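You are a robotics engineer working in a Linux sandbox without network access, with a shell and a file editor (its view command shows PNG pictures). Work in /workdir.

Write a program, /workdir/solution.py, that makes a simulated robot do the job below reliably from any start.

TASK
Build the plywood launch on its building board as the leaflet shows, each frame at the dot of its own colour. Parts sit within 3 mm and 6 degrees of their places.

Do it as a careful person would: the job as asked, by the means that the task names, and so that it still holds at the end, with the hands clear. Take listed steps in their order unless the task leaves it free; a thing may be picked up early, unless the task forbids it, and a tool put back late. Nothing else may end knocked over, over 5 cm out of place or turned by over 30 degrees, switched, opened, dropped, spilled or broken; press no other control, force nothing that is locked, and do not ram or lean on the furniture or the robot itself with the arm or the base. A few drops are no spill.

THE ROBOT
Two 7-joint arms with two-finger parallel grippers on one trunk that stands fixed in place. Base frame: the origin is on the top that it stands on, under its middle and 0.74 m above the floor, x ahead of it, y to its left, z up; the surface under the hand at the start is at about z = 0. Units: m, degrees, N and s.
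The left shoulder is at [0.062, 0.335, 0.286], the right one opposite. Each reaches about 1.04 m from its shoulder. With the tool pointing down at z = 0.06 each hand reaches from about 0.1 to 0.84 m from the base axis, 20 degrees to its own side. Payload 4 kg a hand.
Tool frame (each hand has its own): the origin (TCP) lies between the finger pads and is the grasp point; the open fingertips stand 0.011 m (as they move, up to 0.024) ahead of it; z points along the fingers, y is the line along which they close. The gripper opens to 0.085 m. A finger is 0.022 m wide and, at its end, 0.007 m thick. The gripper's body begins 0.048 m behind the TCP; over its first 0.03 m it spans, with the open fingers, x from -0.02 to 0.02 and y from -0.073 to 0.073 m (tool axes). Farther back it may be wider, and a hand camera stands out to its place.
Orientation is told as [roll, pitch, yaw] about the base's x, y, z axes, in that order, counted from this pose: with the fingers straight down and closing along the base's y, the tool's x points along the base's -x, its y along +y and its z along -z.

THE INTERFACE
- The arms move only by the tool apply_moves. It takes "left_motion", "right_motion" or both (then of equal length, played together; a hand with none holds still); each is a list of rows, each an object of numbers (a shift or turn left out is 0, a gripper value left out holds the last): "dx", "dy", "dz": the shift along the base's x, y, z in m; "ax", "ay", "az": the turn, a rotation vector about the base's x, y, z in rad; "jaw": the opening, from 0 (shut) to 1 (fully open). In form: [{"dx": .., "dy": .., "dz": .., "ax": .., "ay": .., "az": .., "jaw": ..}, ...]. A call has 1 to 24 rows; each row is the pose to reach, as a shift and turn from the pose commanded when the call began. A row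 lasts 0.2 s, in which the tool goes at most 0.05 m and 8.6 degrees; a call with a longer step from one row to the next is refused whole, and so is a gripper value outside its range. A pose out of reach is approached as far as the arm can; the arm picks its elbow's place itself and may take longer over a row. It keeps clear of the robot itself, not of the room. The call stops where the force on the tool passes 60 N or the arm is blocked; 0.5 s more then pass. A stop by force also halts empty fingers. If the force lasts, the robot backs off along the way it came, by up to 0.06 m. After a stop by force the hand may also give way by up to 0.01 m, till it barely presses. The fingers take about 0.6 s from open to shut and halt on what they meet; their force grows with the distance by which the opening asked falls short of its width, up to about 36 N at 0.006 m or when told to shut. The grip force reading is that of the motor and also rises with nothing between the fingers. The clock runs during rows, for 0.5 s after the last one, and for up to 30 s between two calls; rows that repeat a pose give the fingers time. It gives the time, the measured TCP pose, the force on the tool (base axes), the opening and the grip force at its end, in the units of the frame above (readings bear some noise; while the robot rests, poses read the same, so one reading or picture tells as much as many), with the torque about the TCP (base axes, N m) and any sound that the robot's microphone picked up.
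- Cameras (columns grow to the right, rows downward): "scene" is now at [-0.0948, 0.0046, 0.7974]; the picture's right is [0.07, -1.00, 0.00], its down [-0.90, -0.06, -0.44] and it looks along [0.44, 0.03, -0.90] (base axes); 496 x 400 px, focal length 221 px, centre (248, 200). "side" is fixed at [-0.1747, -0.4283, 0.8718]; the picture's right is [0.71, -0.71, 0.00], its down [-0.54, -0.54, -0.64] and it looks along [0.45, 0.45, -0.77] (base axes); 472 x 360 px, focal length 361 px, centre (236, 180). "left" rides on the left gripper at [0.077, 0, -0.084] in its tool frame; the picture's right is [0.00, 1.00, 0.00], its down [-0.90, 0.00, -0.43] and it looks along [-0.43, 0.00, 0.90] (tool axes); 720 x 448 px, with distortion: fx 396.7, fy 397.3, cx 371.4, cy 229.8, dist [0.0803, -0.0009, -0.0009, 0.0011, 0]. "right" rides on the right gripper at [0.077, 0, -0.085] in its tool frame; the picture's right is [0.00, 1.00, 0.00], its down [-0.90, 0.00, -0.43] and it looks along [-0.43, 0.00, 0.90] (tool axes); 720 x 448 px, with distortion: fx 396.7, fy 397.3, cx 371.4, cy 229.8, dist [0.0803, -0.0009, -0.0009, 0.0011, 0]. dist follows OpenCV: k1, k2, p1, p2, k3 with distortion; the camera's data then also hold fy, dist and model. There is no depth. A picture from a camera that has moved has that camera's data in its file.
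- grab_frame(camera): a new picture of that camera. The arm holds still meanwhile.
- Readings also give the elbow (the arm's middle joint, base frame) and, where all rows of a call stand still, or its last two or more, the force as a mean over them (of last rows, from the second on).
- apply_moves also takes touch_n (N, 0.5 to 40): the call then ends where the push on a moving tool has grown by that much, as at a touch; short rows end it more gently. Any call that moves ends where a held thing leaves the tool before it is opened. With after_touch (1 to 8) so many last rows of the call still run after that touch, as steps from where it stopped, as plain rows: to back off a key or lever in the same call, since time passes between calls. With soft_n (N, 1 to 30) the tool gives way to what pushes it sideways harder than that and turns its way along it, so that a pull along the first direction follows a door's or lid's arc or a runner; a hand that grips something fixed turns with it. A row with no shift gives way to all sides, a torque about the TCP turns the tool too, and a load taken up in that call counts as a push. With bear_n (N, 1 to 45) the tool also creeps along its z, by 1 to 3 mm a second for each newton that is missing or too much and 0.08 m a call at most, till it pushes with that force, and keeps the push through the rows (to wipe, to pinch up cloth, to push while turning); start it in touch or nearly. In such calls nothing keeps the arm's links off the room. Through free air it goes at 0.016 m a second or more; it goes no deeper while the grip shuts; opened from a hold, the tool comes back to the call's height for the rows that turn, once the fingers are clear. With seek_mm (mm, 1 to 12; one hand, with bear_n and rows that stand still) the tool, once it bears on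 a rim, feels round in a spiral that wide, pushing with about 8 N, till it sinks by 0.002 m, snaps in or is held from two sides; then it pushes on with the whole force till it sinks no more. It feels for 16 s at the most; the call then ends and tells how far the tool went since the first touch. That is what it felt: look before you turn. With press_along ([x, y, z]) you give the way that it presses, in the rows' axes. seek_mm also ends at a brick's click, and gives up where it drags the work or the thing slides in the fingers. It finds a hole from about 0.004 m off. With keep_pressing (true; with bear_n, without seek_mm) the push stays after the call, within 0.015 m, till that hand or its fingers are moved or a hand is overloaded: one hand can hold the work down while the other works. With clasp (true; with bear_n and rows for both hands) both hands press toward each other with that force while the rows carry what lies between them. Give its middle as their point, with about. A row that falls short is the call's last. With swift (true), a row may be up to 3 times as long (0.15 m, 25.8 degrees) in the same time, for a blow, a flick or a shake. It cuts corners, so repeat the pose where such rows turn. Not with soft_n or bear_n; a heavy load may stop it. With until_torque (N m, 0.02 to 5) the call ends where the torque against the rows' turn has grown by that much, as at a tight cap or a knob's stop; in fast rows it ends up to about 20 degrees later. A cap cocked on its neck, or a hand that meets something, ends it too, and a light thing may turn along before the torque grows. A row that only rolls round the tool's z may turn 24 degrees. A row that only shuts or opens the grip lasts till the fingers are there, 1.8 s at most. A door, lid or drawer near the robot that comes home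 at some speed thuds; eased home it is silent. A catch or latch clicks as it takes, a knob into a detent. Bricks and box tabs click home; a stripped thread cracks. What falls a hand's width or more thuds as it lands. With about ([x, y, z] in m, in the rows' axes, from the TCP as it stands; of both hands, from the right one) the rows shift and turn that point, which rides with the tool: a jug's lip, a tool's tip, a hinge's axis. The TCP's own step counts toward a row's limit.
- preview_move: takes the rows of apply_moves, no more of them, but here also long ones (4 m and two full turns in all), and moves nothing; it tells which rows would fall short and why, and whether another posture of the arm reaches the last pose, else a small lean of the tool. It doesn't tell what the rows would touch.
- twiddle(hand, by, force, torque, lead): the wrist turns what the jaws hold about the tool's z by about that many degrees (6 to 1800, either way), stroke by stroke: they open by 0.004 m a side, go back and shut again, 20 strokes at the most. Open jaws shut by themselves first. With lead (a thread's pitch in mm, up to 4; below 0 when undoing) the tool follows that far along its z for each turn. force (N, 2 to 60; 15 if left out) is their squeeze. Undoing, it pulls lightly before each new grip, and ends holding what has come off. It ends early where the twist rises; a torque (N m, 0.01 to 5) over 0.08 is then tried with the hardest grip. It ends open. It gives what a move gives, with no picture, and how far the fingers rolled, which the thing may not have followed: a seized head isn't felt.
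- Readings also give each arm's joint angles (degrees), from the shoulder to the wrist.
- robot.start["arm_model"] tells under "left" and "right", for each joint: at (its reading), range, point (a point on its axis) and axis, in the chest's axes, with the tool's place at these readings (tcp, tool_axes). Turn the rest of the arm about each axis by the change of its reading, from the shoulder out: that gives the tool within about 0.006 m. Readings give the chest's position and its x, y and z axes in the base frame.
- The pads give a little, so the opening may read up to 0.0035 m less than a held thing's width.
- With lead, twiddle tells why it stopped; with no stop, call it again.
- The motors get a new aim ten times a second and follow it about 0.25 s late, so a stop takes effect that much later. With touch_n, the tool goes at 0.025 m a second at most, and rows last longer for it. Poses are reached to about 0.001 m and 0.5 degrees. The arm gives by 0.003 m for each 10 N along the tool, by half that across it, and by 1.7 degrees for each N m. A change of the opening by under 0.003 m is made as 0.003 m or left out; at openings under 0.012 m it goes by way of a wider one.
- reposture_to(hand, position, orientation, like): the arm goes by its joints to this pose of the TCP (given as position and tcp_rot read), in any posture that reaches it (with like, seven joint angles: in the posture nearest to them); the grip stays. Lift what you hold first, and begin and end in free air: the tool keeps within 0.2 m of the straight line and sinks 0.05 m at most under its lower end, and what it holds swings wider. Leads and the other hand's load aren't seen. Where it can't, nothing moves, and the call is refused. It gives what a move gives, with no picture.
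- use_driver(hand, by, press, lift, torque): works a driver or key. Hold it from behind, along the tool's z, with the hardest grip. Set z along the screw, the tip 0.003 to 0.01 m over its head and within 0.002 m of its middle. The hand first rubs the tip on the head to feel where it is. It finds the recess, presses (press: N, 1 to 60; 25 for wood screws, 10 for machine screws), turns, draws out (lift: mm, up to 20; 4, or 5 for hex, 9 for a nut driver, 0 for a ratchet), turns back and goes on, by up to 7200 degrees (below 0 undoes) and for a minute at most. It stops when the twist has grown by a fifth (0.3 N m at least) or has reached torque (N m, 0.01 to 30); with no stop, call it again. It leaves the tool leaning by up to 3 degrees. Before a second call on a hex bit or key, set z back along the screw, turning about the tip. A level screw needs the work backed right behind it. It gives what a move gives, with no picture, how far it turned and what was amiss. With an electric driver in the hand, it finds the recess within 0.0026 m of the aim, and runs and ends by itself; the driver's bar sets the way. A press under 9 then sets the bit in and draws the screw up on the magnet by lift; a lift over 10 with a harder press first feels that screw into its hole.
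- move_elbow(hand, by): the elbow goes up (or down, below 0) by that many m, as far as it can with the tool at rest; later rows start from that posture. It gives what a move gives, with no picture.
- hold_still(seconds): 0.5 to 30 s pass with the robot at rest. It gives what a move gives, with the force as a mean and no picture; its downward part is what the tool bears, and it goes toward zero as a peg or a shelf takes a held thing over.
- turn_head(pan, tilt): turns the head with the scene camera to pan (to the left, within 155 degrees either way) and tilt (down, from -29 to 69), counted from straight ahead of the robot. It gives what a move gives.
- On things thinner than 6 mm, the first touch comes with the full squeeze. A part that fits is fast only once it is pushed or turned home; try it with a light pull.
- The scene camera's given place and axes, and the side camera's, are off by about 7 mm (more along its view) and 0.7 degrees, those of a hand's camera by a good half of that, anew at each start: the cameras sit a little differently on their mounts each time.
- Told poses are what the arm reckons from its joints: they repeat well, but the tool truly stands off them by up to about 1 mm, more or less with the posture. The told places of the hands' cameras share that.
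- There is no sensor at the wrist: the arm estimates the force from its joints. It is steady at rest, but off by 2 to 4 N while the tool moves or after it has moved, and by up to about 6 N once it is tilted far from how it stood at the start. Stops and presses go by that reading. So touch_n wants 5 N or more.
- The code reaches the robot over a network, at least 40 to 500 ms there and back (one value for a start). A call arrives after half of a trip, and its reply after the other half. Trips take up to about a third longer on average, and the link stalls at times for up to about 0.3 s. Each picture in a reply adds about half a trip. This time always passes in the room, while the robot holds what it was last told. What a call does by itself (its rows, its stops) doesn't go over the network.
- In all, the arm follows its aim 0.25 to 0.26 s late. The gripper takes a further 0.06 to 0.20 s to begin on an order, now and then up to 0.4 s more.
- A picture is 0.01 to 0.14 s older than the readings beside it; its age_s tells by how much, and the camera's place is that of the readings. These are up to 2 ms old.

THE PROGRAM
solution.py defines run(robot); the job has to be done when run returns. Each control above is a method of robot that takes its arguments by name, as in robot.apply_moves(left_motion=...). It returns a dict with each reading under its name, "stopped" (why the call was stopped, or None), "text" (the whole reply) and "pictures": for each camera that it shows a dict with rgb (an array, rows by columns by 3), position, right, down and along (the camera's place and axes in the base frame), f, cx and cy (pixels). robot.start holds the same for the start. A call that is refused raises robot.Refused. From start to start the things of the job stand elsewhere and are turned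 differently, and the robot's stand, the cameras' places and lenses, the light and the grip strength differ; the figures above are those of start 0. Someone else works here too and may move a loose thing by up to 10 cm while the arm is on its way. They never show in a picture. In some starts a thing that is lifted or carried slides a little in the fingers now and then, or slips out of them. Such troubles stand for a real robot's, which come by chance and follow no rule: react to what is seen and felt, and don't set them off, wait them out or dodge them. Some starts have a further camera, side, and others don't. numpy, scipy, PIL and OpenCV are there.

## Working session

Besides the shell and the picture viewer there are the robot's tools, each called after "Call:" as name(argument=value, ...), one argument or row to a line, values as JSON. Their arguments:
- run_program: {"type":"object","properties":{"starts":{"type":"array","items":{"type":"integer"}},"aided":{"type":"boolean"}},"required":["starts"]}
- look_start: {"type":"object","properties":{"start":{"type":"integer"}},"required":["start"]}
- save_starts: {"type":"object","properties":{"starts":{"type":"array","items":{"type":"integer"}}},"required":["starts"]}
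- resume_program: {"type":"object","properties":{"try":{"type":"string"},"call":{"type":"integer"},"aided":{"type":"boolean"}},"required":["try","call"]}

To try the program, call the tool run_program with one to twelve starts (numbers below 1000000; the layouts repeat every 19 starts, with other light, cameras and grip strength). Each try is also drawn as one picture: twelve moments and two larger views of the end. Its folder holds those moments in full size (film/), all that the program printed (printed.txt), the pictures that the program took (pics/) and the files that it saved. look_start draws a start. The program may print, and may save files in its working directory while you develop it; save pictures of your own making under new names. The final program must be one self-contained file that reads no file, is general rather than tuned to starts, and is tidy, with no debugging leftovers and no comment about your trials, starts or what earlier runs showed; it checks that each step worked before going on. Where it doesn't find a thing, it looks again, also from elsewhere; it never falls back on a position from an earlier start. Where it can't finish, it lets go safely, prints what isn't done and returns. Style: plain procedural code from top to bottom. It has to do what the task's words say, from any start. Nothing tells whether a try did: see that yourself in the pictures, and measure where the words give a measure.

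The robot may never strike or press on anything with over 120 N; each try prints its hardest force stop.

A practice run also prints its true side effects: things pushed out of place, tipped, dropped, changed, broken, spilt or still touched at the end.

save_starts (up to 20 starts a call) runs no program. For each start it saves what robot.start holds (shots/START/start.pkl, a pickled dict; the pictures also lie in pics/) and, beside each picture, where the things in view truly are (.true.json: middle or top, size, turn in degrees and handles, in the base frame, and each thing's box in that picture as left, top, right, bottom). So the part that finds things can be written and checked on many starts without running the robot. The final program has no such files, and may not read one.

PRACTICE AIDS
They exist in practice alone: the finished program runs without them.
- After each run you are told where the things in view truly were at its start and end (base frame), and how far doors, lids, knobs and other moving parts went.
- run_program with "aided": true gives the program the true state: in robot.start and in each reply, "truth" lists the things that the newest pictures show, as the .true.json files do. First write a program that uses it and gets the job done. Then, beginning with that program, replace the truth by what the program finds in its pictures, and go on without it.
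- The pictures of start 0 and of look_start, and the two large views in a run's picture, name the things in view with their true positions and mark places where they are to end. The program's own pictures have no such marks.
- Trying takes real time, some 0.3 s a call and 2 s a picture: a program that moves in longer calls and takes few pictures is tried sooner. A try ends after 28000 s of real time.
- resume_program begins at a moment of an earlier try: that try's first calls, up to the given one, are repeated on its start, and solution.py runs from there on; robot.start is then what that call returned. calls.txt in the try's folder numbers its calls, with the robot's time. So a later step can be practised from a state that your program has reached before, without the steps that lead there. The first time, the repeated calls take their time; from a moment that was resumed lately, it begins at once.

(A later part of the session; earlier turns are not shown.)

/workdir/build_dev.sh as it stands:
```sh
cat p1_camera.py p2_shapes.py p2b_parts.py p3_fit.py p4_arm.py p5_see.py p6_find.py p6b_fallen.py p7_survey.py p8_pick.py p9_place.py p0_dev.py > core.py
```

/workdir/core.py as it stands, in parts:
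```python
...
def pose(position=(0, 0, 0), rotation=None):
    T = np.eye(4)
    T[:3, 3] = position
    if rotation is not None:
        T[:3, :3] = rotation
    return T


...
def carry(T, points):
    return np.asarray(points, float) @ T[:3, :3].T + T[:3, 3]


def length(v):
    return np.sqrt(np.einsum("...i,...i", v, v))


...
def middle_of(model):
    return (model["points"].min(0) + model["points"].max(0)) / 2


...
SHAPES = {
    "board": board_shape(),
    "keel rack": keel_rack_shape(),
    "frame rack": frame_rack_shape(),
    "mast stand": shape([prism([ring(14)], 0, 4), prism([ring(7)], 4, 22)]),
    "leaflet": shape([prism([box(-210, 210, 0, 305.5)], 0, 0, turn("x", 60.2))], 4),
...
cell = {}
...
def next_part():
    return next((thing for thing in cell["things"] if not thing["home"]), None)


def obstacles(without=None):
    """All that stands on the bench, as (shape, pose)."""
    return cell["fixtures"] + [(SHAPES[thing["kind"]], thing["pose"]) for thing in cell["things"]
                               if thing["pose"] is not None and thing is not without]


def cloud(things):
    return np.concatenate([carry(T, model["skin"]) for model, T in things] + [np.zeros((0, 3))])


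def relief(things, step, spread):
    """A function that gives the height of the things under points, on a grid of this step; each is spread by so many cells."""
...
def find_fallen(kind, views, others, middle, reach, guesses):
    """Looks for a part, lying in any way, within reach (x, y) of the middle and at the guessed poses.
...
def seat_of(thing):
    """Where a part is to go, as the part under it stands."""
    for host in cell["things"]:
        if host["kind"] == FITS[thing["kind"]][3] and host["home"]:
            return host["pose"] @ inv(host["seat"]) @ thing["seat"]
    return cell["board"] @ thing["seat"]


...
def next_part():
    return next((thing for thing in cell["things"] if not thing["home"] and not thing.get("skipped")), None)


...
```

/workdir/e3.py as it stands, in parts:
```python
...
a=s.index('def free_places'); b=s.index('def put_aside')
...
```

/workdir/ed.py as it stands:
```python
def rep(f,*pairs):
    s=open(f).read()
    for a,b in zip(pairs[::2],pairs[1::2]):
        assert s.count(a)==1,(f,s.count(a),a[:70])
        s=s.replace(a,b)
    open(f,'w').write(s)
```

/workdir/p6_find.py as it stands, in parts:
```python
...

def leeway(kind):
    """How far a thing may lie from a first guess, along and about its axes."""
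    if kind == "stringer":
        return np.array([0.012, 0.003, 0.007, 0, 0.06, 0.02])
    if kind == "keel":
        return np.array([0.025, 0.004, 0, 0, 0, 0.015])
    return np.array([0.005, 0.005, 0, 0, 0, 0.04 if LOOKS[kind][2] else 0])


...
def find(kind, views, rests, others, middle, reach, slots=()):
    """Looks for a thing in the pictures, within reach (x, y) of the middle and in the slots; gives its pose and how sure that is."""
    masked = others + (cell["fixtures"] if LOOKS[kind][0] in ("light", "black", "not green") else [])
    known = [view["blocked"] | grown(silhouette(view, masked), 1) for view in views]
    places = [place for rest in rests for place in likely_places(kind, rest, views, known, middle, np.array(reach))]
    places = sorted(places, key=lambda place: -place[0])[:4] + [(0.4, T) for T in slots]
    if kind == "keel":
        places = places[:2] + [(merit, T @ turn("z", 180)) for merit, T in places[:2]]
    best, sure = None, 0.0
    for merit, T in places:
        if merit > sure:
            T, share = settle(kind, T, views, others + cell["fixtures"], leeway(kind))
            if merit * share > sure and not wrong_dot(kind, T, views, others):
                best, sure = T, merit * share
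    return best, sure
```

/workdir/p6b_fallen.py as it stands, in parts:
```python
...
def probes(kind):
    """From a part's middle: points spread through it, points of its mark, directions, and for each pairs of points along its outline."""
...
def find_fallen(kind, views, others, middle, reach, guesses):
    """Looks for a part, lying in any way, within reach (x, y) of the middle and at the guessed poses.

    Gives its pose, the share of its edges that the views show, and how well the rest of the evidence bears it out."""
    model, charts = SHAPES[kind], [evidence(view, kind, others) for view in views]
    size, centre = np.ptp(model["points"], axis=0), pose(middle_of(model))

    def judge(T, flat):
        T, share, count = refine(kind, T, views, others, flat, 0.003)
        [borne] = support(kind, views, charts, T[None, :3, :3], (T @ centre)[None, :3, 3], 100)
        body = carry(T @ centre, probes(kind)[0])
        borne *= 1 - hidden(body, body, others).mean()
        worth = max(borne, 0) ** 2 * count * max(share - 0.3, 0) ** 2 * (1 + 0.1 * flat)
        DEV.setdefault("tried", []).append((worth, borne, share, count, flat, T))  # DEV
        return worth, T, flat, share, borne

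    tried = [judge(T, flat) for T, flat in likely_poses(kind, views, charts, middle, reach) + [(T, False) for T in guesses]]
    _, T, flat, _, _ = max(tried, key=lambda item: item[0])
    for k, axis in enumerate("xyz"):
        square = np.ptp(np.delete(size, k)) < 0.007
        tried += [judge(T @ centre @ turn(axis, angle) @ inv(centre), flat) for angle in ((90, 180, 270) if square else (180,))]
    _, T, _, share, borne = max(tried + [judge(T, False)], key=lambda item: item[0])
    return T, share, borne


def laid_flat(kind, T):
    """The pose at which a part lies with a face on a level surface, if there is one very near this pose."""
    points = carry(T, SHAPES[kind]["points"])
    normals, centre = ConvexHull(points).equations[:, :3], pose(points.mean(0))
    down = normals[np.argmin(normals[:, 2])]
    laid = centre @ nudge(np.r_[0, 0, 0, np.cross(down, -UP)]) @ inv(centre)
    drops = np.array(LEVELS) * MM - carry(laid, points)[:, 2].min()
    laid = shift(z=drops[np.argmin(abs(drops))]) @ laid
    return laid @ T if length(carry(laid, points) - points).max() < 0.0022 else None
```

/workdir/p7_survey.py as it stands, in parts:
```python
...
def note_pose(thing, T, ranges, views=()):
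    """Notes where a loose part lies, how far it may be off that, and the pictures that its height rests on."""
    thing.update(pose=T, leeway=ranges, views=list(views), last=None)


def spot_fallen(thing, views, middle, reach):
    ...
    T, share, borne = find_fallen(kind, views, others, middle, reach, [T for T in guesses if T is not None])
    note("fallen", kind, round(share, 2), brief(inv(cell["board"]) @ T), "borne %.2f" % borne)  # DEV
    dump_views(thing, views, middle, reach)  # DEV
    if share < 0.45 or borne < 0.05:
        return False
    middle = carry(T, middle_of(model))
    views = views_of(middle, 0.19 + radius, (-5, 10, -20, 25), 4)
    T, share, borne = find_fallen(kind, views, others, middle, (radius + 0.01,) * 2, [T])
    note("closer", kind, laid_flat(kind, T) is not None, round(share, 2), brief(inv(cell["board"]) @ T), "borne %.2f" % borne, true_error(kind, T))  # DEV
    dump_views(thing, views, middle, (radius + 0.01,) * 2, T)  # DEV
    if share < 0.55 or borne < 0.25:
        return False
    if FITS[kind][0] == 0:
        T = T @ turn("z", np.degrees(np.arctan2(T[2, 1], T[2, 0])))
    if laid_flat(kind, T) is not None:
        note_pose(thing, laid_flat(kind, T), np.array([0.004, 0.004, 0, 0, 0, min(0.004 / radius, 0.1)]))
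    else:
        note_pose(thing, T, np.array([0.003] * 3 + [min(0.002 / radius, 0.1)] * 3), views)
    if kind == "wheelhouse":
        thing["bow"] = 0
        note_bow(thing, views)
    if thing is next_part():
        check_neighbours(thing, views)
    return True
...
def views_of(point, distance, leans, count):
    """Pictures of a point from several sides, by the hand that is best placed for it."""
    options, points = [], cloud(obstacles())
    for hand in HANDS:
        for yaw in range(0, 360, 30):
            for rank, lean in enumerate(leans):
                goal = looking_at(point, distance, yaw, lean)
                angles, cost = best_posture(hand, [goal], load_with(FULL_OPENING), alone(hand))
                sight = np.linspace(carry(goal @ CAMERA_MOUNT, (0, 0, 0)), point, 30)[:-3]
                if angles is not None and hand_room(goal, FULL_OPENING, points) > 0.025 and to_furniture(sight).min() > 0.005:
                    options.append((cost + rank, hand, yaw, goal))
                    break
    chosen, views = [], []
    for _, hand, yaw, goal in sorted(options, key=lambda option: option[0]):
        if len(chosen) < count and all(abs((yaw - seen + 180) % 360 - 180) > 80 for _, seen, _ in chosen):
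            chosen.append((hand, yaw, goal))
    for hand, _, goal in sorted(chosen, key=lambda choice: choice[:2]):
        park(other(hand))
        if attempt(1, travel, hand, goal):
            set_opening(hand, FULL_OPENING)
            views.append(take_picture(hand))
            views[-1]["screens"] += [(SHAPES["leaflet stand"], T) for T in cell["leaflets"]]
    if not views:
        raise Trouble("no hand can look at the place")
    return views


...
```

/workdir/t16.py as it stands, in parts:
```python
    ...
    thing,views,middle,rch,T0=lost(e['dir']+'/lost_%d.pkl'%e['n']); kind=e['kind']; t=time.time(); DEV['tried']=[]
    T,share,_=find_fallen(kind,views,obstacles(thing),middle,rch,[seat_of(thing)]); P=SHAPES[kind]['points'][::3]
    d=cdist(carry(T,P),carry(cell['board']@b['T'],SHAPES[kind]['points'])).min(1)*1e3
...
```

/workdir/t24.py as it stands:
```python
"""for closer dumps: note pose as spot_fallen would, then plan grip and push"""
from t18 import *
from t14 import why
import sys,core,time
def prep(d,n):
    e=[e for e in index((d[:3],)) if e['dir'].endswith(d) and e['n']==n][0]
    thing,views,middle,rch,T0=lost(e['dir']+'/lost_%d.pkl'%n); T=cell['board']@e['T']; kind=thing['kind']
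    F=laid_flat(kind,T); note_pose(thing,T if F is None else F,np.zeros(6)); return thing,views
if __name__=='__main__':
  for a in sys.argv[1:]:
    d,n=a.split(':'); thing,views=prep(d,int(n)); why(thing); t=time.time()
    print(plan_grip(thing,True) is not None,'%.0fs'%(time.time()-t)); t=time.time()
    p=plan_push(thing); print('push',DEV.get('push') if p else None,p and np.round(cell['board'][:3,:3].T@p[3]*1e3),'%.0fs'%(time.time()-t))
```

View /workdir/view/a.png

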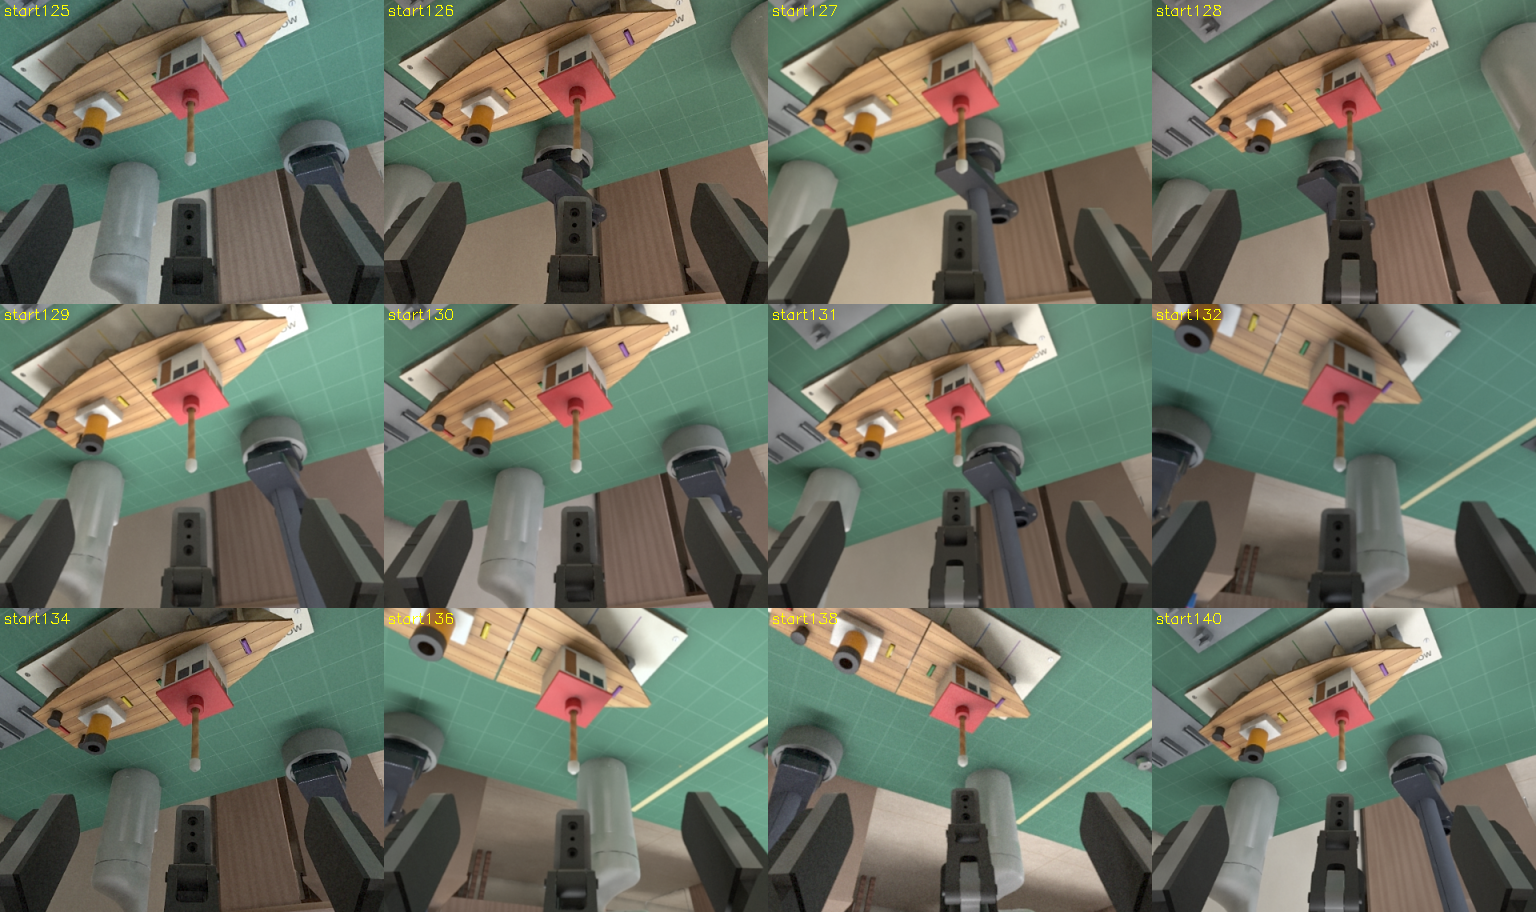

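```bash
cd /workdir && sed -n '/spot stringer/p' runs/025_start136/notes.txt runs/025_start128/notes.txt | cut -c1-120; awk '$1>=25 && $1<=135' runs/025_start136/notes.txt | grep -vE "view|held|miss" | cut -c1-170; echo; awk '$1>=563 && $1<=740' runs/025_start136/notes.txt | grep -vE "view|held|miss " | cut -c1-170
```

```text
  25   71 spot stringer 0.39 [238.3 32.0 5.5 | 0.1 -0.5 91.5]
  25   71 spot stringer 0.36 [128.6 -2.2 6.3 | 0.0 -0.2 135.0]
  29   81 spot stringer 0.6 [134.8 160.1 6.6 | -0.0 -0.4 -179.8]
  29   81 spot stringer 0.56 [114.0 8.0 7.6 | -0.1 0.1 96.6]
  25   71 spot keel 0.32 [136.9 204.7 3.7 | 0.1 -0.1 0.1]
  25   71 spot stringer 0.39 [238.3 32.0 5.5 | 0.1 -0.5 91.5]
  25   71 spot stringer 0.36 [128.6 -2.2 6.3 | 0.0 -0.2 135.0]
  25   71 spot red frame 0.5 [-199.6 -6.5 4.0 | -0.0 0.4 179.8]
  25   71 spot orange frame 0.29 [-95.1 124.1 4.1 | -0.2 0.1 -179.9]
  25   71 spot yellow frame 0.44 [-148.0 124.0 4.1 | -0.0 0.1 179.9]
  25   71 spot green frame 0.26 [-94.7 -5.1 3.1 | -0.1 0.1 179.8]
  25   71 spot blue frame 0.56 [-199.9 123.9 3.9 | -0.0 0.2 180.0]
  25   71 spot purple frame 0.44 [-148.2 -4.7 3.9 | -0.0 -0.0 -179.5]
  25   71 spot aft deck 0.6 [393.8 108.8 -0.9 | -0.1 -0.1 5.9]
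  25   71 spot fore deck 0.71 [411.6 299.2 -1.9 | -0.3 0.2 111.1]
  25   71 spot roof 0.74 [426.5 -81.5 -0.2 | -0.1 0.1 93.1]
  25   71 spot wheelhouse 0.51 [241.1 -193.5 -0.5 | 0.1 -0.2 -114.4]
  25   71 spot saddle 0.62 [-254.8 176.4 -0.1 | 0.0 -0.0 -174.4]
  25   71 spot saddle 0.55 [-178.8 -133.7 0.0 | -0.0 0.0 137.8]
  25   71 spot funnel 0.5 [289.6 102.1 0.0 | 0.1 -0.0 90.0]
  25   71 spot bollard 0.5 [426.9 6.8 -0.3 | -0.0 -0.0 90.0]
  25   71 spot bollard 0.48 [522.3 158.8 -0.0 | 0.0 -0.0 90.0]
  25   71 spot mast 0.57 [-15.7 189.1 4.2 | 0.1 -0.1 90.0]
  25   71 === part 0 keel call 25 real 275
  25   71 grip stringer right cost 1.5 [0.0 0.0 31.0 | 0.0 0.0 180.0] w 4.0 20.0
  28  107 close stringer 0.96 [-6.5 -0.7 -3.5 | 0.0 -0.5 0.1] 
  30  109 close stringer 0.96 [-0.0 -0.2 0.4 | 0.0 -0.9 -0.0] 
  32  112 down stopped in row 3 ( [1.2 0.0 -3.1 | -0.2 0.2 -0.2] [-0.7, -0.8, 1.5]
  33  113 TROUBLE the fingers met something on the way to the stringer
  42  138 fallen stringer 0.75 [238.2 32.0 4.8 | 0.1 0.3 -88.3] borne 0.68
  42  138 dump 1
  55  180 closer stringer False 0.86 [238.8 32.2 6.2 | -0.0 0.1 -88.3] borne 0.93 
  55  180 dump 2
  55  180 grip stringer right cost 1.2 [0.0 0.0 31.0 | 0.0 0.0 180.0] w 4.0 20.0
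  58  205 close stringer 0.94 [-1.0 0.0 -1.0 | -0.0 0.1 -0.0] 
  60  207 close stringer 0.95 [-0.0 0.3 -1.2 | -0.0 0.0 -0.0] 
  62  210 down None [-0.3 0.1 -0.2 | -0.0 0.1 0.3] [-0.6, -0.6, 0.7]
  63  211 shut 0.004 36.0 [-0.1, -1.0, 0.8]
  63  211 way out [0.0 0.0 0.0 | 0.0 0.0 0.0]
  66  215 aside stringer [30.0 -120.0 -0.0 | 0.0 0.0 0.0]
  71  237 set down stopped in row 16  [-0.7 0.0 0.9 | 0.1 -0.1 0.2] [-0.8, -0.3, 1.1]
  73  240 grip stringer right cost 1.1 [0.0 0.0 31.0 | 0.0 0.0 180.0] w 4.0 20.0
  77  251 close stringer 0.87 [-6.2 -1.1 -4.8 | -0.0 0.1 -0.3] 
  79  253 close stringer 0.97 [-0.0 -0.2 0.3 | 0.0 -0.2 0.0] 
  81  256 down stopped in row 3 ( [0.6 -0.4 -3.9 | 0.1 -0.2 0.1] [-1.2, -0.8, 0.5]
  82  257 TROUBLE the fingers met something on the way to the stringer
  92  284 fallen stringer 0.93 [27.3 -122.2 0.5 | -5.1 0.2 -0.1] borne 0.98
  92  284 dump 3
 103  336 closer stringer True 0.87 [27.8 -121.0 0.4 | -0.0 0.2 -0.1] borne 1.16 
 103  336 dump 4
 112  385 fallen stringer 0.74 [129.6 -2.3 4.8 | 0.0 -0.0 -45.3] borne 0.68
 112  385 dump 5
 126  455 closer stringer True 0.78 [129.3 -2.4 4.9 | 0.0 -0.1 -45.2] borne 1.12 
 126  455 dump 6
 126  455 grip stringer right cost 2.7 [-4.1 0.0 33.0 | 0.0 -15.0 0.0] w 4.0 20.0
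 129  482 close stringer 0.97 [3.2 0.6 -0.0 | -0.0 -0.0 -0.2] 
 131  483 close stringer 0.94 [0.5 0.4 -0.1 | -0.0 -0.0 -0.0] 
 135  488 down None [0.6 -0.0 -1.6 | 0.1 0.2 0.4] [1.5, 1.4, 10.4]

 563 1192 === part 10 stringer call 563 real 1328
 563 1192 grip stringer left cost 14.0 [-43.6 20.1 10.0 | 90.0 0.0 -180.0] w 10.0 18.0
 568 1209 close stringer 0.43 [0.6 -0.0 2.6 | 0.0 0.1 0.0] 
 570 1211 close stringer 0.42 [-0.1 -0.1 -0.2 | 0.0 -0.0 0.0] 
 573 1214 down None [-0.5 -0.1 0.1 | -0.2 -0.0 0.2] [0.7, 1.0, 0.3]
 574 1216 shut 0.004 35.7 [0.3, 0.8, 0.2]
 576 1218 TROUBLE the fingers missed the stringer
 588 1244 fallen stringer 0.87 [63.2 -95.1 0.2 | 6.2 0.1 179.9] borne 0.99
 588 1244 dump 9
 601 1302 closer stringer False 0.76 [62.1 -102.6 7.5 | 98.1 -0.4 -180.0] borne 1.28 
 601 1302 dump 10
 601 1302 grip stringer right cost 16.5 [93.8 22.2 10.0 | 90.0 0.0 165.0] w 10.0 21.0
 601 1302 shove stringer left [185.1 -93.3 26.8 | 0.0 0.0 -90.0] [-111.   -0.   -0.]
 607 1351 TROUBLE the stringer lay badly and was pushed along
 617 1382 fallen stringer 0.93 [61.7 -95.3 0.0 | -5.5 -0.1 0.2] borne 1.02
 617 1382 dump 11
 629 1426 closer stringer False 0.77 [62.1 -103.2 7.6 | 99.5 -0.3 -179.9] borne 1.29 
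 629 1426 dump 12
 629 1426 grip stringer right cost 16.7 [93.8 22.2 10.0 | 90.0 0.0 165.0] w 10.0 26.0
 633 1459 close stringer 0.76 [-1.0 -4.9 0.1 | 0.4 -0.1 0.1] 
 635 1461 close stringer 0.86 [-1.9 -2.6 0.5 | 0.1 -0.1 -0.1] 
 637 1464 down stopped in row 3 ( [-0.1 -0.2 -6.0 | -0.3 0.1 0.0] [-0.2, -1.5, 2.6]
 638 1466 TROUBLE the fingers met something on the way to the stringer
 652 1499 fallen stringer 0.89 [63.1 -95.2 0.5 | 4.7 0.0 -180.0] borne 0.99
 652 1499 dump 13
 665 1560 closer stringer False 0.77 [63.5 -103.0 7.5 | 99.5 -0.4 -179.9] borne 1.26 
 665 1560 dump 14
 665 1560 grip stringer right cost 16.9 [93.8 22.2 10.0 | -90.0 0.0 -15.0] w 10.0 26.0
 669 1588 close stringer 0.31 [1.4 -1.0 0.8 | 0.1 1.0 -0.2] 
 670 1589 TROUBLE the stringer isn't where it was
 684 1624 fallen stringer 0.88 [63.2 -95.3 0.6 | 5.8 -0.0 -179.9] borne 0.99
 684 1624 dump 15
 697 1687 closer stringer True 0.76 [63.4 -103.2 7.3 | 97.6 -0.4 -179.8] borne 1.27 
 697 1687 dump 16
 697 1687 grip stringer left cost 13.6 [43.6 20.1 10.0 | 90.0 0.0 -180.0] w 10.0 26.0
 697 1687 shove stringer left [186.4 -93.5 28.4 | 0.0 0.0 -89.8] [-67.  -0.  -0.]
 702 1734   touched None [-0.4 -0.4 -0.9 | 0.0 0.1 -0.1] [1.2, 0.2, 1.7]
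 703 1738   slid None [0.4 0.7 0.2 | -0.1 0.2 0.3] [2.0, -0.2, 0.2]
 705 1741 TROUBLE the stringer lay badly and was pushed along
 715 1772 fallen stringer 0.94 [-6.4 -93.3 0.8 | 5.1 -0.2 -180.0] borne 1.06
 715 1772 dump 17
 727 1819 closer stringer True 0.9 [-6.4 -92.2 0.8 | 0.0 -0.1 -179.8] borne 1.17 
 727 1819 dump 18
 727 1819 grip stringer left cost 1.2 [25.0 0.0 31.0 | 0.0 0.0 180.0] w 4.0 20.0
 731 1857 close stringer 1.0 [-0.8 0.4 0.1 | -0.0 0.0 -0.0] 
 733 1858 close stringer 1.0 [0.0 -0.1 0.2 | 0.0 -0.0 0.0] 
 737 1863 down None [-1.3 -0.8 -0.1 | 0.2 -0.2 -0.1] [1.4, 1.5, -0.5]
 738 1864 shut 0.004 35.6 [0.7, 0.9, -0.3]
 738 1864 way out [0.0 0.0 0.0 | 0.0 0.0 0.0]
```

```bash
cd /workdir && export OMP_NUM_THREADS=1; N=8 python3 t11.py 025_start136:10 025_start136:14 2>&1 | cut -c1-200
```

```text
025_start136/lost_10.pkl stringer 20.7s 0.76 1.28 ('[62.1 -102.6 7.5 | 98.1 -0.4 -180.0]', '')
    508 sup 1.28 share 0.76 n 1497 False [62.1 -102.6 7.5 | 98.1 -0.4 -180.0]
    499 sup 1.27 share 0.76 n 1497 False [62.1 -102.6 7.4 | -98.0 0.4 0.0]
    499 sup 1.27 share 0.76 n 1497 False [62.1 -102.6 7.5 | -98.1 0.4 0.0]
    498 sup 1.26 share 0.76 n 1480 False [63.7 -82.8 4.7 | -82.2 -0.4 -180.0]
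    493 sup 1.25 share 0.76 n 1480 False [63.7 -82.8 4.7 | 82.0 0.4 0.0]
    489 sup 1.25 share 0.76 n 1480 False [63.7 -82.8 4.7 | 82.1 0.4 0.0]
    486 sup 1.25 share 0.76 n 1480 False [62.1 -82.8 4.7 | 81.8 0.5 0.0]
    481 sup 1.27 share 0.75 n 1498 False [59.1 -102.6 7.5 | 98.2 -0.5 -180.0]
025_start136/lost_14.pkl stringer 20.9s 0.77 1.26 ('[63.5 -103.0 7.5 | 99.5 -0.4 -179.9]', '')
    533 sup 1.26 share 0.77 n 1493 False [63.5 -103.0 7.5 | 99.5 -0.4 -179.9]
    529 sup 1.26 share 0.77 n 1493 False [63.5 -103.0 7.5 | 99.4 -0.4 -179.9]
    527 sup 1.26 share 0.77 n 1493 False [63.5 -103.0 7.5 | -99.5 0.4 0.1]
    527 sup 1.26 share 0.77 n 1493 False [63.5 -103.0 7.5 | -99.5 0.4 0.1]
    526 sup 1.26 share 0.77 n 1493 False [63.5 -103.0 7.5 | -99.4 0.4 0.1]
    522 sup 1.26 share 0.77 n 1480 False [63.4 -83.2 4.3 | 80.6 0.4 0.1]
    522 sup 1.26 share 0.77 n 1480 False [63.4 -83.2 4.3 | 80.6 0.4 0.1]
    510 sup 1.24 share 0.77 n 1480 False [63.4 -83.2 4.3 | -80.6 -0.4 -179.9]
```

View /workdir/view/a.png

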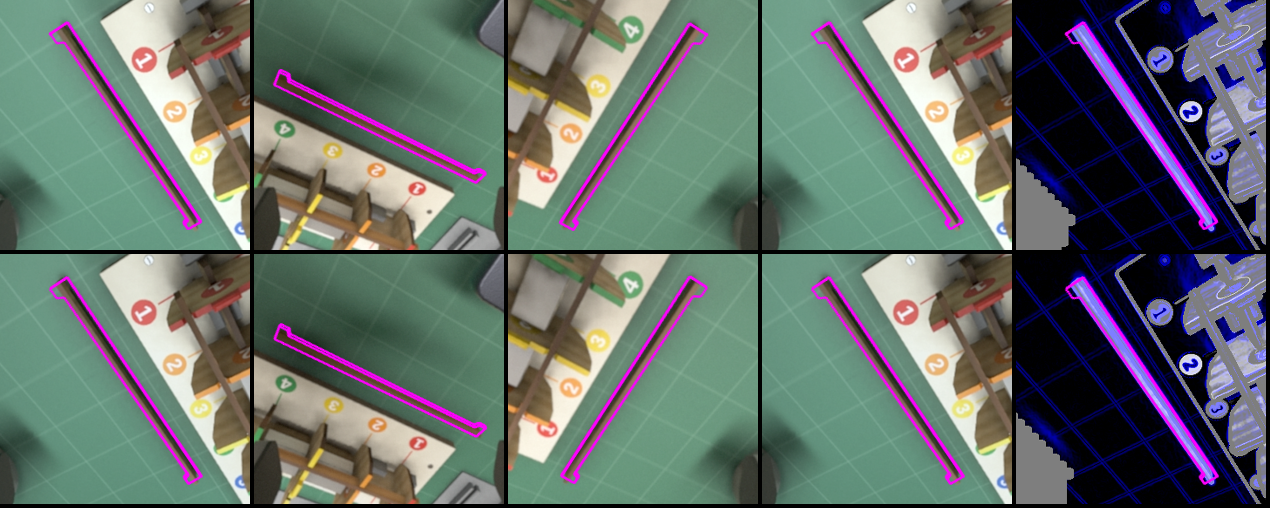

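```bash
cd /workdir && awk '{print $13}' /tmp/a1.txt | sort -n | awk '{a[NR]=$1} END{print NR; for(p=50;p<=100;p+=5) printf "%d%%:%s ",p,a[int(NR*p/100)]; print ""}'; awk '$13>0.9' /tmp/a1.txt | cut -c1-140; grep stringer /tmp/a1.txt | cut -c1-140 | head -30
```

```text
161
50%:-0.6 55%:-0.5 60%:-0.3 65%:-0.1 70%:0.0 75%:0.1 80%:0.2 85%:0.4 90%:0.5 95%:0.7 100%:20.9 
021_start81:87 bollard share 0.79 borne 1.17 n 460 buried 0.00 0.00 gap 20.9 [76.6 48.2 78.5 | -9.3 1.8 8.2]
021_start81:91 bollard share 0.79 borne 0.96 n 458 buried 0.00 0.00 gap 6.0 [23.4 28.6 81.7 | 0.0 8.6 83.5]
024_start106:4 orange_frame share 0.75 borne 2.28 n 1475 buried 0.00 0.00 gap 1.0 [-18.3 111.9 3.0 | 0.5 84.9 -1.3]
024_start95:16 stringer share 0.87 borne 2.11 n 1991 buried 0.00 0.00 gap 1.3 [149.0 90.7 13.0 | 96.3 2.4 156.2]
024_start95:20 bollard share 0.82 borne 1.48 n 332 buried 0.00 0.00 gap 2.2 [292.9 -131.2 2.1 | 0.0 0.0 30.1]
021_start76:28 stringer share 0.90 borne 1.80 n 1496 buried 0.00 0.00 gap -1.5 [64.6 -55.5 52.1 | 89.1 26.3 -143.5]
021_start76:32 stringer share 0.87 borne 2.39 n 2001 buried 0.00 0.00 gap -0.5 [90.4 234.0 1.6 | 90.0 0.0 177.9]
021_start76:36 stringer share 0.89 borne 2.42 n 2001 buried 0.00 0.00 gap -0.7 [117.0 228.9 1.4 | -90.0 0.1 -0.9]
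021_start78:34 stringer share 0.97 borne 2.36 n 2001 buried 0.00 0.00 gap 0.1 [-299.1 153.3 2.2 | 90.0 0.0 -134.9]
021_start79:45 stringer share 0.98 borne 2.17 n 1425 buried 0.00 0.00 gap -14.8 [57.5 -91.6 2.3 | 90.0 0.0 -0.2]
021_start79:49 stringer share 0.97 borne 2.22 n 1483 buried 0.00 0.00 gap 0.2 [19.8 -92.0 2.3 | -89.9 0.1 178.4]
021_start79:53 stringer share 0.91 borne 2.44 n 1490 buried 0.00 0.00 gap 0.0 [37.6 -133.7 2.2 | -90.0 -0.1 -7.1]
021_start79:57 stringer share 0.97 borne 2.43 n 1505 buried 0.00 0.00 gap -0.1 [22.3 -90.0 1.9 | -90.0 0.0 169.9]
021_start79:61 stringer share 0.79 borne 2.26 n 1503 buried 0.00 0.00 gap -0.2 [51.9 -130.7 1.9 | -90.0 -0.1 -0.2]
021_start81:28 stringer share 0.97 borne 2.31 n 1782 buried 0.00 0.00 gap -0.6 [125.7 77.0 1.6 | -90.0 0.0 -1.5]
021_start81:32 stringer share 0.95 borne 2.28 n 1786 buried 0.00 0.00 gap -0.7 [139.8 75.6 1.3 | -90.0 0.0 -1.4]
024_start100:14 stringer share 0.96 borne 0.99 n 1892 buried 0.00 0.00 gap -0.6 [137.9 98.1 1.7 | -0.0 0.8 -3.0]
024_start101:18 stringer share 0.88 borne 1.21 n 1908 buried 0.00 0.00 gap 0.6 [-268.6 -30.4 0.8 | 0.1 -0.2 -50.0]
024_start102:14 stringer share 0.89 borne 1.09 n 1801 buried 0.00 0.00 gap -9.6 [186.4 159.2 6.4 | 0.1 1.0 -177.7]
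024_start104:16 stringer share 0.87 borne 1.00 n 1467 buried 0.00 0.00 gap 0.2 [69.4 -107.4 0.4 | -0.0 0.1 -0.6]
024_start104:24 stringer share 0.81 borne 1.77 n 1934 buried 0.03 0.03 gap -7.1 [98.3 -76.7 10.9 | 98.6 3.1 -13.1]
024_start105:20 stringer share 0.96 borne 2.26 n 1938 buried 0.00 0.00 gap -0.7 [128.0 91.9 2.0 | 92.4 0.0 -0.9]
024_start105:24 stringer share 0.93 borne 2.25 n 1899 buried 0.00 0.00 gap -0.2 [128.6 89.7 2.2 | 91.2 0.0 -1.0]
024_start105:28 stringer share 0.93 borne 2.12 n 1877 buried 0.00 0.00 gap -0.5 [144.2 87.5 1.9 | 91.3 0.0 -0.6]
024_start105:32 stringer share 0.89 borne 2.22 n 1614 buried 0.00 0.00 gap 0.1 [114.5 88.6 2.1 | 90.0 0.0 -0.3]
024_start106:16 stringer share 0.85 borne 1.07 n 1465 buried 0.00 0.00 gap 0.2 [-287.3 -141.1 0.3 | 0.0 -0.1 -68.5]
024_start95:16 stringer share 0.87 borne 2.11 n 1991 buried 0.00 0.00 gap 1.3 [149.0 90.7 13.0 | 96.3 2.4 156.2]
024_start96:24 stringer share 0.90 borne 0.07 n 73 buried 0.89 0.82 gap -81.6 [142.6 -1.4 -0.9 | 0.0 0.0 -180.0]
024_start97:16 stringer share 0.88 borne 2.10 n 1984 buried 0.00 0.00 gap -8.9 [-163.2 101.0 9.9 | 91.8 -4.0 -104.6]
024_start98:2 stringer share 0.85 borne 1.26 n 1450 buried 0.07 0.00 gap -1.8 [128.7 -1.8 5.7 | -0.0 0.3 -45.1]
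024_start98:8 stringer share 0.73 borne 0.70 n 1222 buried 0.13 0.07 gap -6.5 [38.5 -124.8 14.5 | -102.7 1.0 -0.3]
024_start98:17 stringer share 0.70 borne 0.83 n 876 buried 0.00 0.11 gap -11.8 [56.6 -125.8 8.8 | -90.1 0.4 -0.4]
024_start98:21 stringer share 0.75 borne 0.98 n 1012 buried 0.30 0.45 gap -8.0 [62.9 -105.6 9.9 | -76.5 -1.0 179.7]
024_start98:25 stringer share 0.73 borne 0.85 n 1359 buried 0.17 0.09 gap -10.0 [63.3 -125.1 15.1 | -102.7 0.6 -0.2]
024_start98:29 stringer share 0.79 borne 2.19 n 1464 buried 0.00 0.00 gap -0.3 [148.8 -89.3 8.1 | -77.2 2.9 -11.3]
```

```bash
cd /workdir && cat > /tmp/e.py <<'E'
from ed import rep
rep('p6b_fallen.py','''    size, centre = np.ptp(model["points"], axis=0), pose(middle_of(model))
''','''    size, centre, heights = np.ptp(model["points"], axis=0), pose(middle_of(model)), relief(others, 0.002, 0)
''',
'''        body = carry(T @ centre, probes(kind)[0])
''','''        body, skin = carry(T @ centre, probes(kind)[0]), carry(T, model["skin"])
        resting = np.interp((skin[:, 2] - heights(skin)).min(), (0.001, 0.0035), (1, 0.35))
''',
'''** 2 * (1 + 0.1 * flat)
''','''** 2 * resting * (1 + 0.1 * flat)
''')
rep('p6_find.py','''def leeway(kind):
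    """How far a thing may lie from a first guess, along and about its axes."""
    if kind == "stringer":
        return np.array([0.012, 0.003, 0.007, 0, 0.06, 0.02])
''','''def leeway(kind, first=False):
    """How far a thing may lie from a guess, along and about its axes. At first it isn't known what a stringer rests on."""
    if kind == "stringer":
        return np.array([0.012, 0.003, 0.007 * first, 0, 0.06 * first, 0.02])
''','others + cell["fixtures"], leeway(kind))','others + cell["fixtures"], leeway(kind, True))')
E
PYTHONPATH=. python3 /tmp/e.py && sh build_dev.sh && export OMP_NUM_THREADS=1; (N=2 python3 t11.py 024_start98:8 024_start98:14 024_start98:17 > /tmp/a0.txt 2>&1 &) ; N=3 python3 t11.py 025_start136:10 025_start136:14 025_start136:16 2>&1 | cut -c1-200; sleep 8; cat /tmp/a0.txt; awk '$1>=25 && $1<=60' runs/025_start128/notes.txt | grep -vE "view|held|miss |spot" | cut -c1-170;  awk '$1>=416 && $1<=430' runs/025_start128/notes.txt | grep -vE "view|held|miss |spot" | cut -c1-170; grep -h "close stringer" runs/025_*/notes.txt | awk '{print $5,$8}' | tr '\n' ';'
```

```text
025_start136/lost_10.pkl stringer 22.1s 0.76 1.26 ('[63.7 -82.8 4.7 | -82.0 -0.4 -180.0]', '')
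    396 sup 1.26 share 0.76 n 1480 False [63.7 -82.8 4.7 | -82.0 -0.4 -180.0]
    394 sup 1.25 share 0.76 n 1480 False [63.7 -82.8 4.7 | 82.0 0.4 0.0]
    394 sup 1.07 share 0.76 n 1479 True [63.5 -93.7 -0.0 | 0.1 -0.2 -179.9]
025_start136/lost_14.pkl stringer 20.8s 0.77 1.26 ('[63.4 -83.2 4.3 | 80.6 0.4 0.1]', '')
    461 sup 1.26 share 0.77 n 1480 False [63.4 -83.2 4.3 | 80.6 0.4 0.1]
    460 sup 1.26 share 0.77 n 1480 False [63.4 -83.2 4.3 | 80.6 0.4 0.1]
    452 sup 1.24 share 0.77 n 1480 False [63.4 -83.2 4.3 | -80.6 -0.4 -179.9]
025_start136/lost_16.pkl stringer 21.7s 0.78 1.05 ('[63.2 -94.4 0.2 | -0.1 0.1 0.2]', '')
    408 sup 1.05 share 0.78 n 1479 True [63.2 -94.4 0.2 | -0.1 0.1 0.2]
    407 sup 1.05 share 0.77 n 1479 True [63.3 -94.4 0.2 | 0.2 -0.2 -179.8]
    389 sup 1.24 share 0.76 n 1485 False [63.2 -83.4 4.7 | -82.7 -0.5 -179.8]
024_start98/lost_8.pkl stringer 23.2s 0.77 0.57 ('[63.5 -115.5 -1.2 | -13.3 1.0 -0.3]', 'true-est [-3.6 -1.6 10.2 | 0.2]')
    89 sup 0.57 share 0.77 n 1269 False [63.5 -115.5 -1.2 | -13.3 1.0 -0.3]
    83 sup 0.55 share 0.77 n 1269 False [63.5 -115.5 -1.2 | 13.3 -1.0 179.7]
024_start98/lost_14.pkl stringer 18.3s 0.84 0.70 ('[63.5 -125.3 8.3 | 16.7 -0.4 -179.3]', 'true-est [6.3 -1.6 0.6 | -0.8]')
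    202 sup 0.70 share 0.84 n 1420 False [63.5 -125.3 8.3 | 16.7 -0.4 -179.3]
    170 sup 0.70 share 0.83 n 1262 False [63.5 -125.4 8.5 | 17.0 -0.2 -179.3]
024_start98/lost_17.pkl stringer 22.1s 0.70 0.83 ('[56.6 -125.8 8.8 | -90.1 0.4 -0.4]', 'true-est [6.8 -8.5 0.1 | 0.2]')
    108 sup 0.83 share 0.70 n 877 True [56.6 -125.8 8.8 | -90.1 0.4 -0.4]
    98 sup 0.81 share 0.69 n 877 True [56.8 -125.9 8.8 | 90.0 -0.2 179.7]
  29   81 === part 0 keel call 29 real 288
  29   81 grip stringer right cost 0.4 [0.0 0.0 31.0 | 0.0 0.0 180.0] w 4.0 20.0
  33  120 close stringer 0.98 [-0.4 -0.9 -0.4 | 0.0 -0.3 -0.0] 
  35  122 close stringer 1.0 [0.0 -0.2 -1.1 | 0.0 -0.3 0.0] 
  38  126 down None [0.4 0.1 0.2 | -0.0 0.3 -0.0] [0.1, 1.0, 1.9]
  39  128 shut 0.004 38.1 [0.1, 0.9, 1.8]
  41  130 aside stringer [450.0 210.0 -0.0 | 0.0 0.0 0.0]
  46  143 set down stopped in row 18  [0.4 -0.2 1.3 | -0.1 0.1 -0.1] [0.1, 0.1, 0.1]
  48  148 grip keel right cost 0.4 [-13.0 0.0 46.0 | 0.0 0.0 0.0] w 4.0 20.0
  52  158 close keel 0.92 [-0.1 0.5 0.1 | 0.2 -0.0 -0.1] 
  54  160 close keel 0.93 [0.3 -0.1 0.2 | 0.1 -0.0 -0.0] 
  56  165 down None [0.2 -0.2 -0.1 | -0.2 -0.3 0.2] [1.2, 0.3, 1.2]
  57  166 shut 0.004 37.4 [0.1, -0.6, 1.0]
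 416  792 === part 10 stringer call 416 real 817
 416  792 grip stringer right cost 0.9 [-25.0 0.0 31.0 | 0.0 0.0 180.0] w 4.0 20.0
 419  800 close stringer 1.0 [5.0 0.1 4.0 | 0.0 -0.2 -0.3] 
 421  802 close stringer 1.0 [0.5 -0.2 1.8 | -0.1 -0.5 0.0] 
 423  805 down None [-0.3 -0.3 -0.2 | -0.4 -0.0 -0.4] [0.2, -0.3, 0.0]
 424  807 shut 0.0 33.8 [-0.3, 0.2, 0.4]
 426  810 TROUBLE the fingers missed the stringer
0.9 0.9;0.95 -0.5;0.98 -0.4;0.99 1.8;0.99 2.8;1.0 -1.8;0.99 0.5;0.99 1.0;1.0 2.2;1.0 0.7;0.97 -0.7;0.98 0.9;0.99 -1.2;1.0 0.4;0.96 -0.6;0.99 1.3;1.0 1.1;0.94 3.5;0.98 -0.4;1.0 -1.1;0.96 1.6;0.97 0.8;1.0 4.0;1.0 1.8;0.99 0.0;1.0 -0.3;0.96 -2.3;0.96 -0.2;1.0 2.6;1.0 1.6;1.0 5.3;1.0 0.1;0.98 -3.5;0.99 -0.5;0.95 0.5;0.96 0.4;0.87 0.2;0.97 0.5;0.96 -3.7;0.97 1.8;0.94 1.0;0.99 0.8;1.0 4.1;1.0 -0.6;1.0 3.7;0.99 1.5;0.84 -2.4;0.99 0.2;1.0 1.1;1.0 1.4;0.95 1.0;1.0 1.5;0.98 -0.7;0.98 1.4;0.99 0.1;1.0 1.7;1.0 0.7;1.0 1.1;1.0 2.7;0.99 0.3;0.96 -3.5;0.96 0.4;0.94 -1.0;0.95 -1.2;0.87 -4.8;0.97 0.3;0.97 -0.0;0.94 -0.1;1.0 0.1;1.0 0.2;0.43 2.6;0.42 -0.2;0.76 0.1;0.86 0.5;0.31 0.8;1.0 0.1;1.0 0.2;1.0 3.0;1.0 0.4;0.95 1.1;0.99 1.4;0.99 1.1;0.99 0.9;1.0 4.0;1.0 0.4;
```

```bash
cd /workdir && cat > /tmp/e.py <<'E'
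from ed import rep
rep('p6b_fallen.py','''relief(others, 0.002, 0)
''','''relief(others, 0.002, 1)
''',
'''        resting = np.interp((skin[:, 2] - heights(skin)).min(), (0.001, 0.0035), (1, 0.35))
''','''        afloat = max((skin[:, 2] - heights(skin)).min(), laid_flat(kind, T)[1] * (np.ptp(heights(skin)) < 0.002))
        resting = np.interp(afloat, (0.001, 0.003), (1, 0.4))
''',
'''    """The pose at which a part lies with a face on a level surface, if there is one very near this pose."""
''','''    """The nearest pose at which a part lies with a face on a level surface, and how far that is from this one."""
''',
'''    return laid @ T if length(carry(laid, points) - points).max() < 0.0022 else None
''','''    return laid @ T, length(carry(laid, points) - points).max()
''')
rep('p7_survey.py','laid_flat(kind, T) is not None, round(share','laid_flat(kind, T)[1] < 0.0022, round(share',
'''    if laid_flat(kind, T) is not None:
        note_pose(thing, laid_flat(kind, T), np''','''    flat, off = laid_flat(kind, T)
    if off < 0.0022:
        note_pose(thing, flat, np''')
rep('t24.py','F=laid_flat(kind,T); note_pose(thing,T if F is None else F,','F,o=laid_flat(kind,T); note_pose(thing,T if o>.0022 else F,')
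E
PYTHONPATH=. python3 /tmp/e.py && sh build_dev.sh && export OMP_NUM_THREADS=1; (N=2 python3 t11.py 024_start98:14 024_start98:27  024_start104:24 > /tmp/a0.txt 2>&1 &) ; N=3 python3 t11.py 025_start136:10 025_start136:14 025_start136:16 2>&1 | cut -c1-200; sleep 8; cat /tmp/a0.txt; grep -n laid_flat *.py | grep -v "^core\|^solution\|^p"
```

```text
025_start136/lost_10.pkl stringer 22.2s 0.76 1.07 ('[63.5 -93.7 -0.0 | 0.1 -0.2 -179.9]', '')
    394 sup 1.07 share 0.76 n 1479 True [63.5 -93.7 -0.0 | 0.1 -0.2 -179.9]
    375 sup 1.06 share 0.75 n 1479 True [63.5 -93.7 -0.0 | -0.2 0.3 0.1]
    317 sup 1.26 share 0.76 n 1480 False [63.7 -82.8 4.7 | -82.2 -0.4 -180.0]
025_start136/lost_14.pkl stringer 17.9s 0.75 1.05 ('[63.6 -94.0 -0.3 | 0.1 -0.2 -179.8]', '')
    368 sup 1.05 share 0.75 n 1479 True [63.6 -94.0 -0.3 | 0.1 -0.2 -179.8]
    347 sup 1.03 share 0.75 n 1479 True [63.6 -94.0 -0.3 | -0.1 0.3 0.2]
    322 sup 1.26 share 0.77 n 1493 False [63.5 -103.0 7.5 | 99.4 -0.4 -179.9]
025_start136/lost_16.pkl stringer 17.2s 0.78 1.05 ('[63.2 -94.4 0.2 | -0.1 0.1 0.2]', '')
    408 sup 1.05 share 0.78 n 1479 True [63.2 -94.4 0.2 | -0.1 0.1 0.2]
    407 sup 1.05 share 0.77 n 1479 True [63.3 -94.4 0.2 | 0.2 -0.2 -179.8]
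    306 sup 1.24 share 0.76 n 1485 False [63.2 -83.4 4.7 | -82.7 -0.5 -179.8]
024_start98/lost_14.pkl stringer 18.4s 0.84 0.70 ('[63.5 -125.3 8.3 | 16.7 -0.4 -179.3]', 'true-est [6.3 -1.6 0.6 | -0.8]')
    202 sup 0.70 share 0.84 n 1420 False [63.5 -125.3 8.3 | 16.7 -0.4 -179.3]
    170 sup 0.70 share 0.83 n 1262 False [63.5 -125.4 8.5 | 17.0 -0.2 -179.3]
024_start98/lost_27.pkl stringer 15.7s 0.79 2.21 ('[148.5 -90.4 8.0 | -79.0 2.9 -11.3]', 'true-est [7.1 -2.7 -8.1 | 0.2]')
    1727 sup 2.21 share 0.79 n 1468 False [148.5 -90.4 8.0 | -79.0 2.9 -11.3]
    1727 sup 2.21 share 0.79 n 1468 False [148.5 -90.4 8.0 | -79.0 2.9 -11.3]
024_start104/lost_24.pkl stringer 22.0s 0.81 1.71 ('[98.3 -76.7 10.9 | 98.6 3.1 -13.1]', 'true-est [-7.6 2.2 -10.9 | 0.1]')
    1469 sup 1.71 share 0.81 n 1933 False [98.3 -76.7 10.9 | 98.6 3.1 -13.1]
    1466 sup 1.71 share 0.81 n 1933 False [98.3 -76.7 10.9 | 98.5 3.1 -13.1]
t24.py:8:    F,o=laid_flat(kind,T); note_pose(thing,T if o>.0022 else F,np.zeros(6)); return thing,views
```

```bash
cd /workdir && cat > /tmp/e.py <<'E'
from ed import rep
rep('p7_survey.py','''    """Pictures of a point from several sides, by the hand that is best placed for it."""
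    options, points = [], cloud(obstacles())
''','''    """Pictures of a point from several sides, by the hand that is best placed for it; somewhat shuffled from try to try."""
    options, points, random = [], cloud(obstacles()), np.random.default_rng(next_part()["tries"])
''','options.append((cost + rank, hand, yaw, goal))','options.append((cost + rank + random.uniform(0, 1), hand, yaw, goal))')
rep('t16.py','find_fallen(kind,views,obstacles(thing),middle,rch,[seat_of(thing)])','find_fallen(kind,views,obstacles(thing)+[(SHAPES["tape"],cell["board"])],middle,rch,[cell["board"]@a["T"]] if e is b else [seat_of(thing)])')
E
PYTHONPATH=. python3 /tmp/e.py && sh build_dev.sh && export OMP_NUM_THREADS=1; (R=021,024 S=1 python3 t16.py 0 4 > /tmp/r0.txt 2>&1 &) ; R=021,024 S=0 python3 t16.py 2 4 > /tmp/r1.txt 2>&1; wc -l /tmp/r0.txt /tmp/r1.txt
```

```text
  33 /tmp/r0.txt
  45 /tmp/r1.txt
  78 total
```

```bash
sleep 200; cd /workdir; wc -l /tmp/r0.txt; grep -hv "^ok" /tmp/r0.txt /tmp/r1.txt | cut -c1-200
```

```text
50 /tmp/r0.txt
BAD 79:43 stringer 13s share 0.94 (0.98) sup 2.42 off 18.9 32.0
BAD 81:34 aft deck 23s share 0.83 (0.86) sup 1.53 off 8.7 25.3
BAD 06:28 bollard 12s share 0.47 (0.66) sup 0.17 off 4.8 10.7
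BAD 76:29 stringer 15s share 0.90 (0.94) sup 2.47 off 3.2 5.8
BAD 78:29 saddle 18s share 0.61 (0.60) sup 1.73 off 2.6 3.9
BAD 79:48 stringer 13s share 0.98 (0.98) sup 2.59 off 17.4 29.9
BAD 00:17 aft deck 23s share 0.87 (0.87) sup 1.58 off 8.7 24.9
Traceback (most recent call last):
  File "/workdir/t16.py", line 17, in <module>
    thing,views,middle,rch,T0=lost(e['dir']+'/lost_%d.pkl'%e['n']); kind=e['kind']; t=time.time(); DEV['tried']=[]
                              ~~~~^^^^^^^^^^^^^^^^^^^^^^^^^^^^^^^^
  File "/workdir/dev.py", line 155, in lost
    k,s,views,tr,middle,reach_,T=pickle.load(open(f,'rb')); put_state(s); fs=picfiles(os.path.dirname(f)); DEV['truth']=tr
                                                                             ~~~~~~~~^^^^^^^^^^^^^^^^^^^^
  File "/workdir/dev.py", line 153, in picfiles
    n=pickle.load(open(d+'/kept.pkl','rb'))[0]; return sorted(glob.glob(d+'/pics/*.png'),key=lambda f:int(os.path.basename(f).split('_')[0]))[-n:]
                  ~~~~^^^^^^^^^^^^^^^^^^^^
FileNotFoundError: [Errno 2] No such file or directory: 'runs/024_start103/kept.pkl'
```

```bash
cd /workdir; export OMP_NUM_THREADS=1; pkill -f t16.py; grep -B1 -E "dump (33|34)$" runs/021_start81/notes.txt | cut -c1-150;  grep -B1 -E "dump (17|18)$" runs/024_start100/notes.txt | cut -c1-150; N=4 python3 t11.py 021_start81:34 024_start100:17 2>&1 | cut -c1-200
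```

```text
1270 3748 fallen aft deck 0.89 [92.0 1.5 84.1 | 177.4 -6.5 26.6]
1270 3748 dump 33
1284 3826 closer aft deck False 0.86 [92.2 1.7 83.9 | 176.6 -6.1 26.6] true-est [-0.2 2.2 -13.9 | 0.4]
1284 3826 dump 34
 807 2622 fallen aft deck 0.87 [92.2 41.3 74.6 | -8.6 -4.4 -25.0]
 807 2622 dump 17
 821 2722 closer aft deck False 0.86 [92.0 42.0 79.0 | 171.3 -4.6 -25.1] true-est [1.6 0.1 -17.0 | 0.2]
 821 2722 dump 18
021_start81/lost_34.pkl aft deck 21.7s 0.83 1.53 ('[92.7 1.6 79.8 | -3.3 -6.2 26.6]', 'true-est [-0.2 2.7 -9.8 | 0.4]')
    1808 sup 1.53 share 0.83 n 2800 False [92.7 1.6 79.8 | -3.3 -6.2 26.6]
    1808 sup 1.53 share 0.83 n 2800 False [92.7 1.6 79.8 | -3.3 -6.2 26.6]
    1483 sup 1.48 share 0.86 n 2156 False [92.2 1.7 83.9 | 176.6 -6.1 26.6]
    124 sup 0.97 share 0.55 n 2016 False [92.7 1.3 78.8 | 169.6 -4.5 26.5]
024_start100/lost_17.pkl aft deck 21.7s 0.87 1.58 ('[92.2 41.3 74.6 | -8.6 -4.4 -25.0]', 'true-est [2.3 0.3 -12.6 | 0.2]')
    2222 sup 1.58 share 0.87 n 2800 False [92.2 41.3 74.6 | -8.6 -4.4 -25.0]
    2217 sup 1.57 share 0.86 n 2800 False [92.2 41.3 74.6 | -8.6 -4.4 -25.0]
    2211 sup 1.58 share 0.86 n 2800 False [92.2 41.3 74.6 | -8.6 -4.4 -25.0]
    2205 sup 1.58 share 0.86 n 2800 False [92.2 41.3 74.6 | -8.6 -4.4 -25.0]
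```

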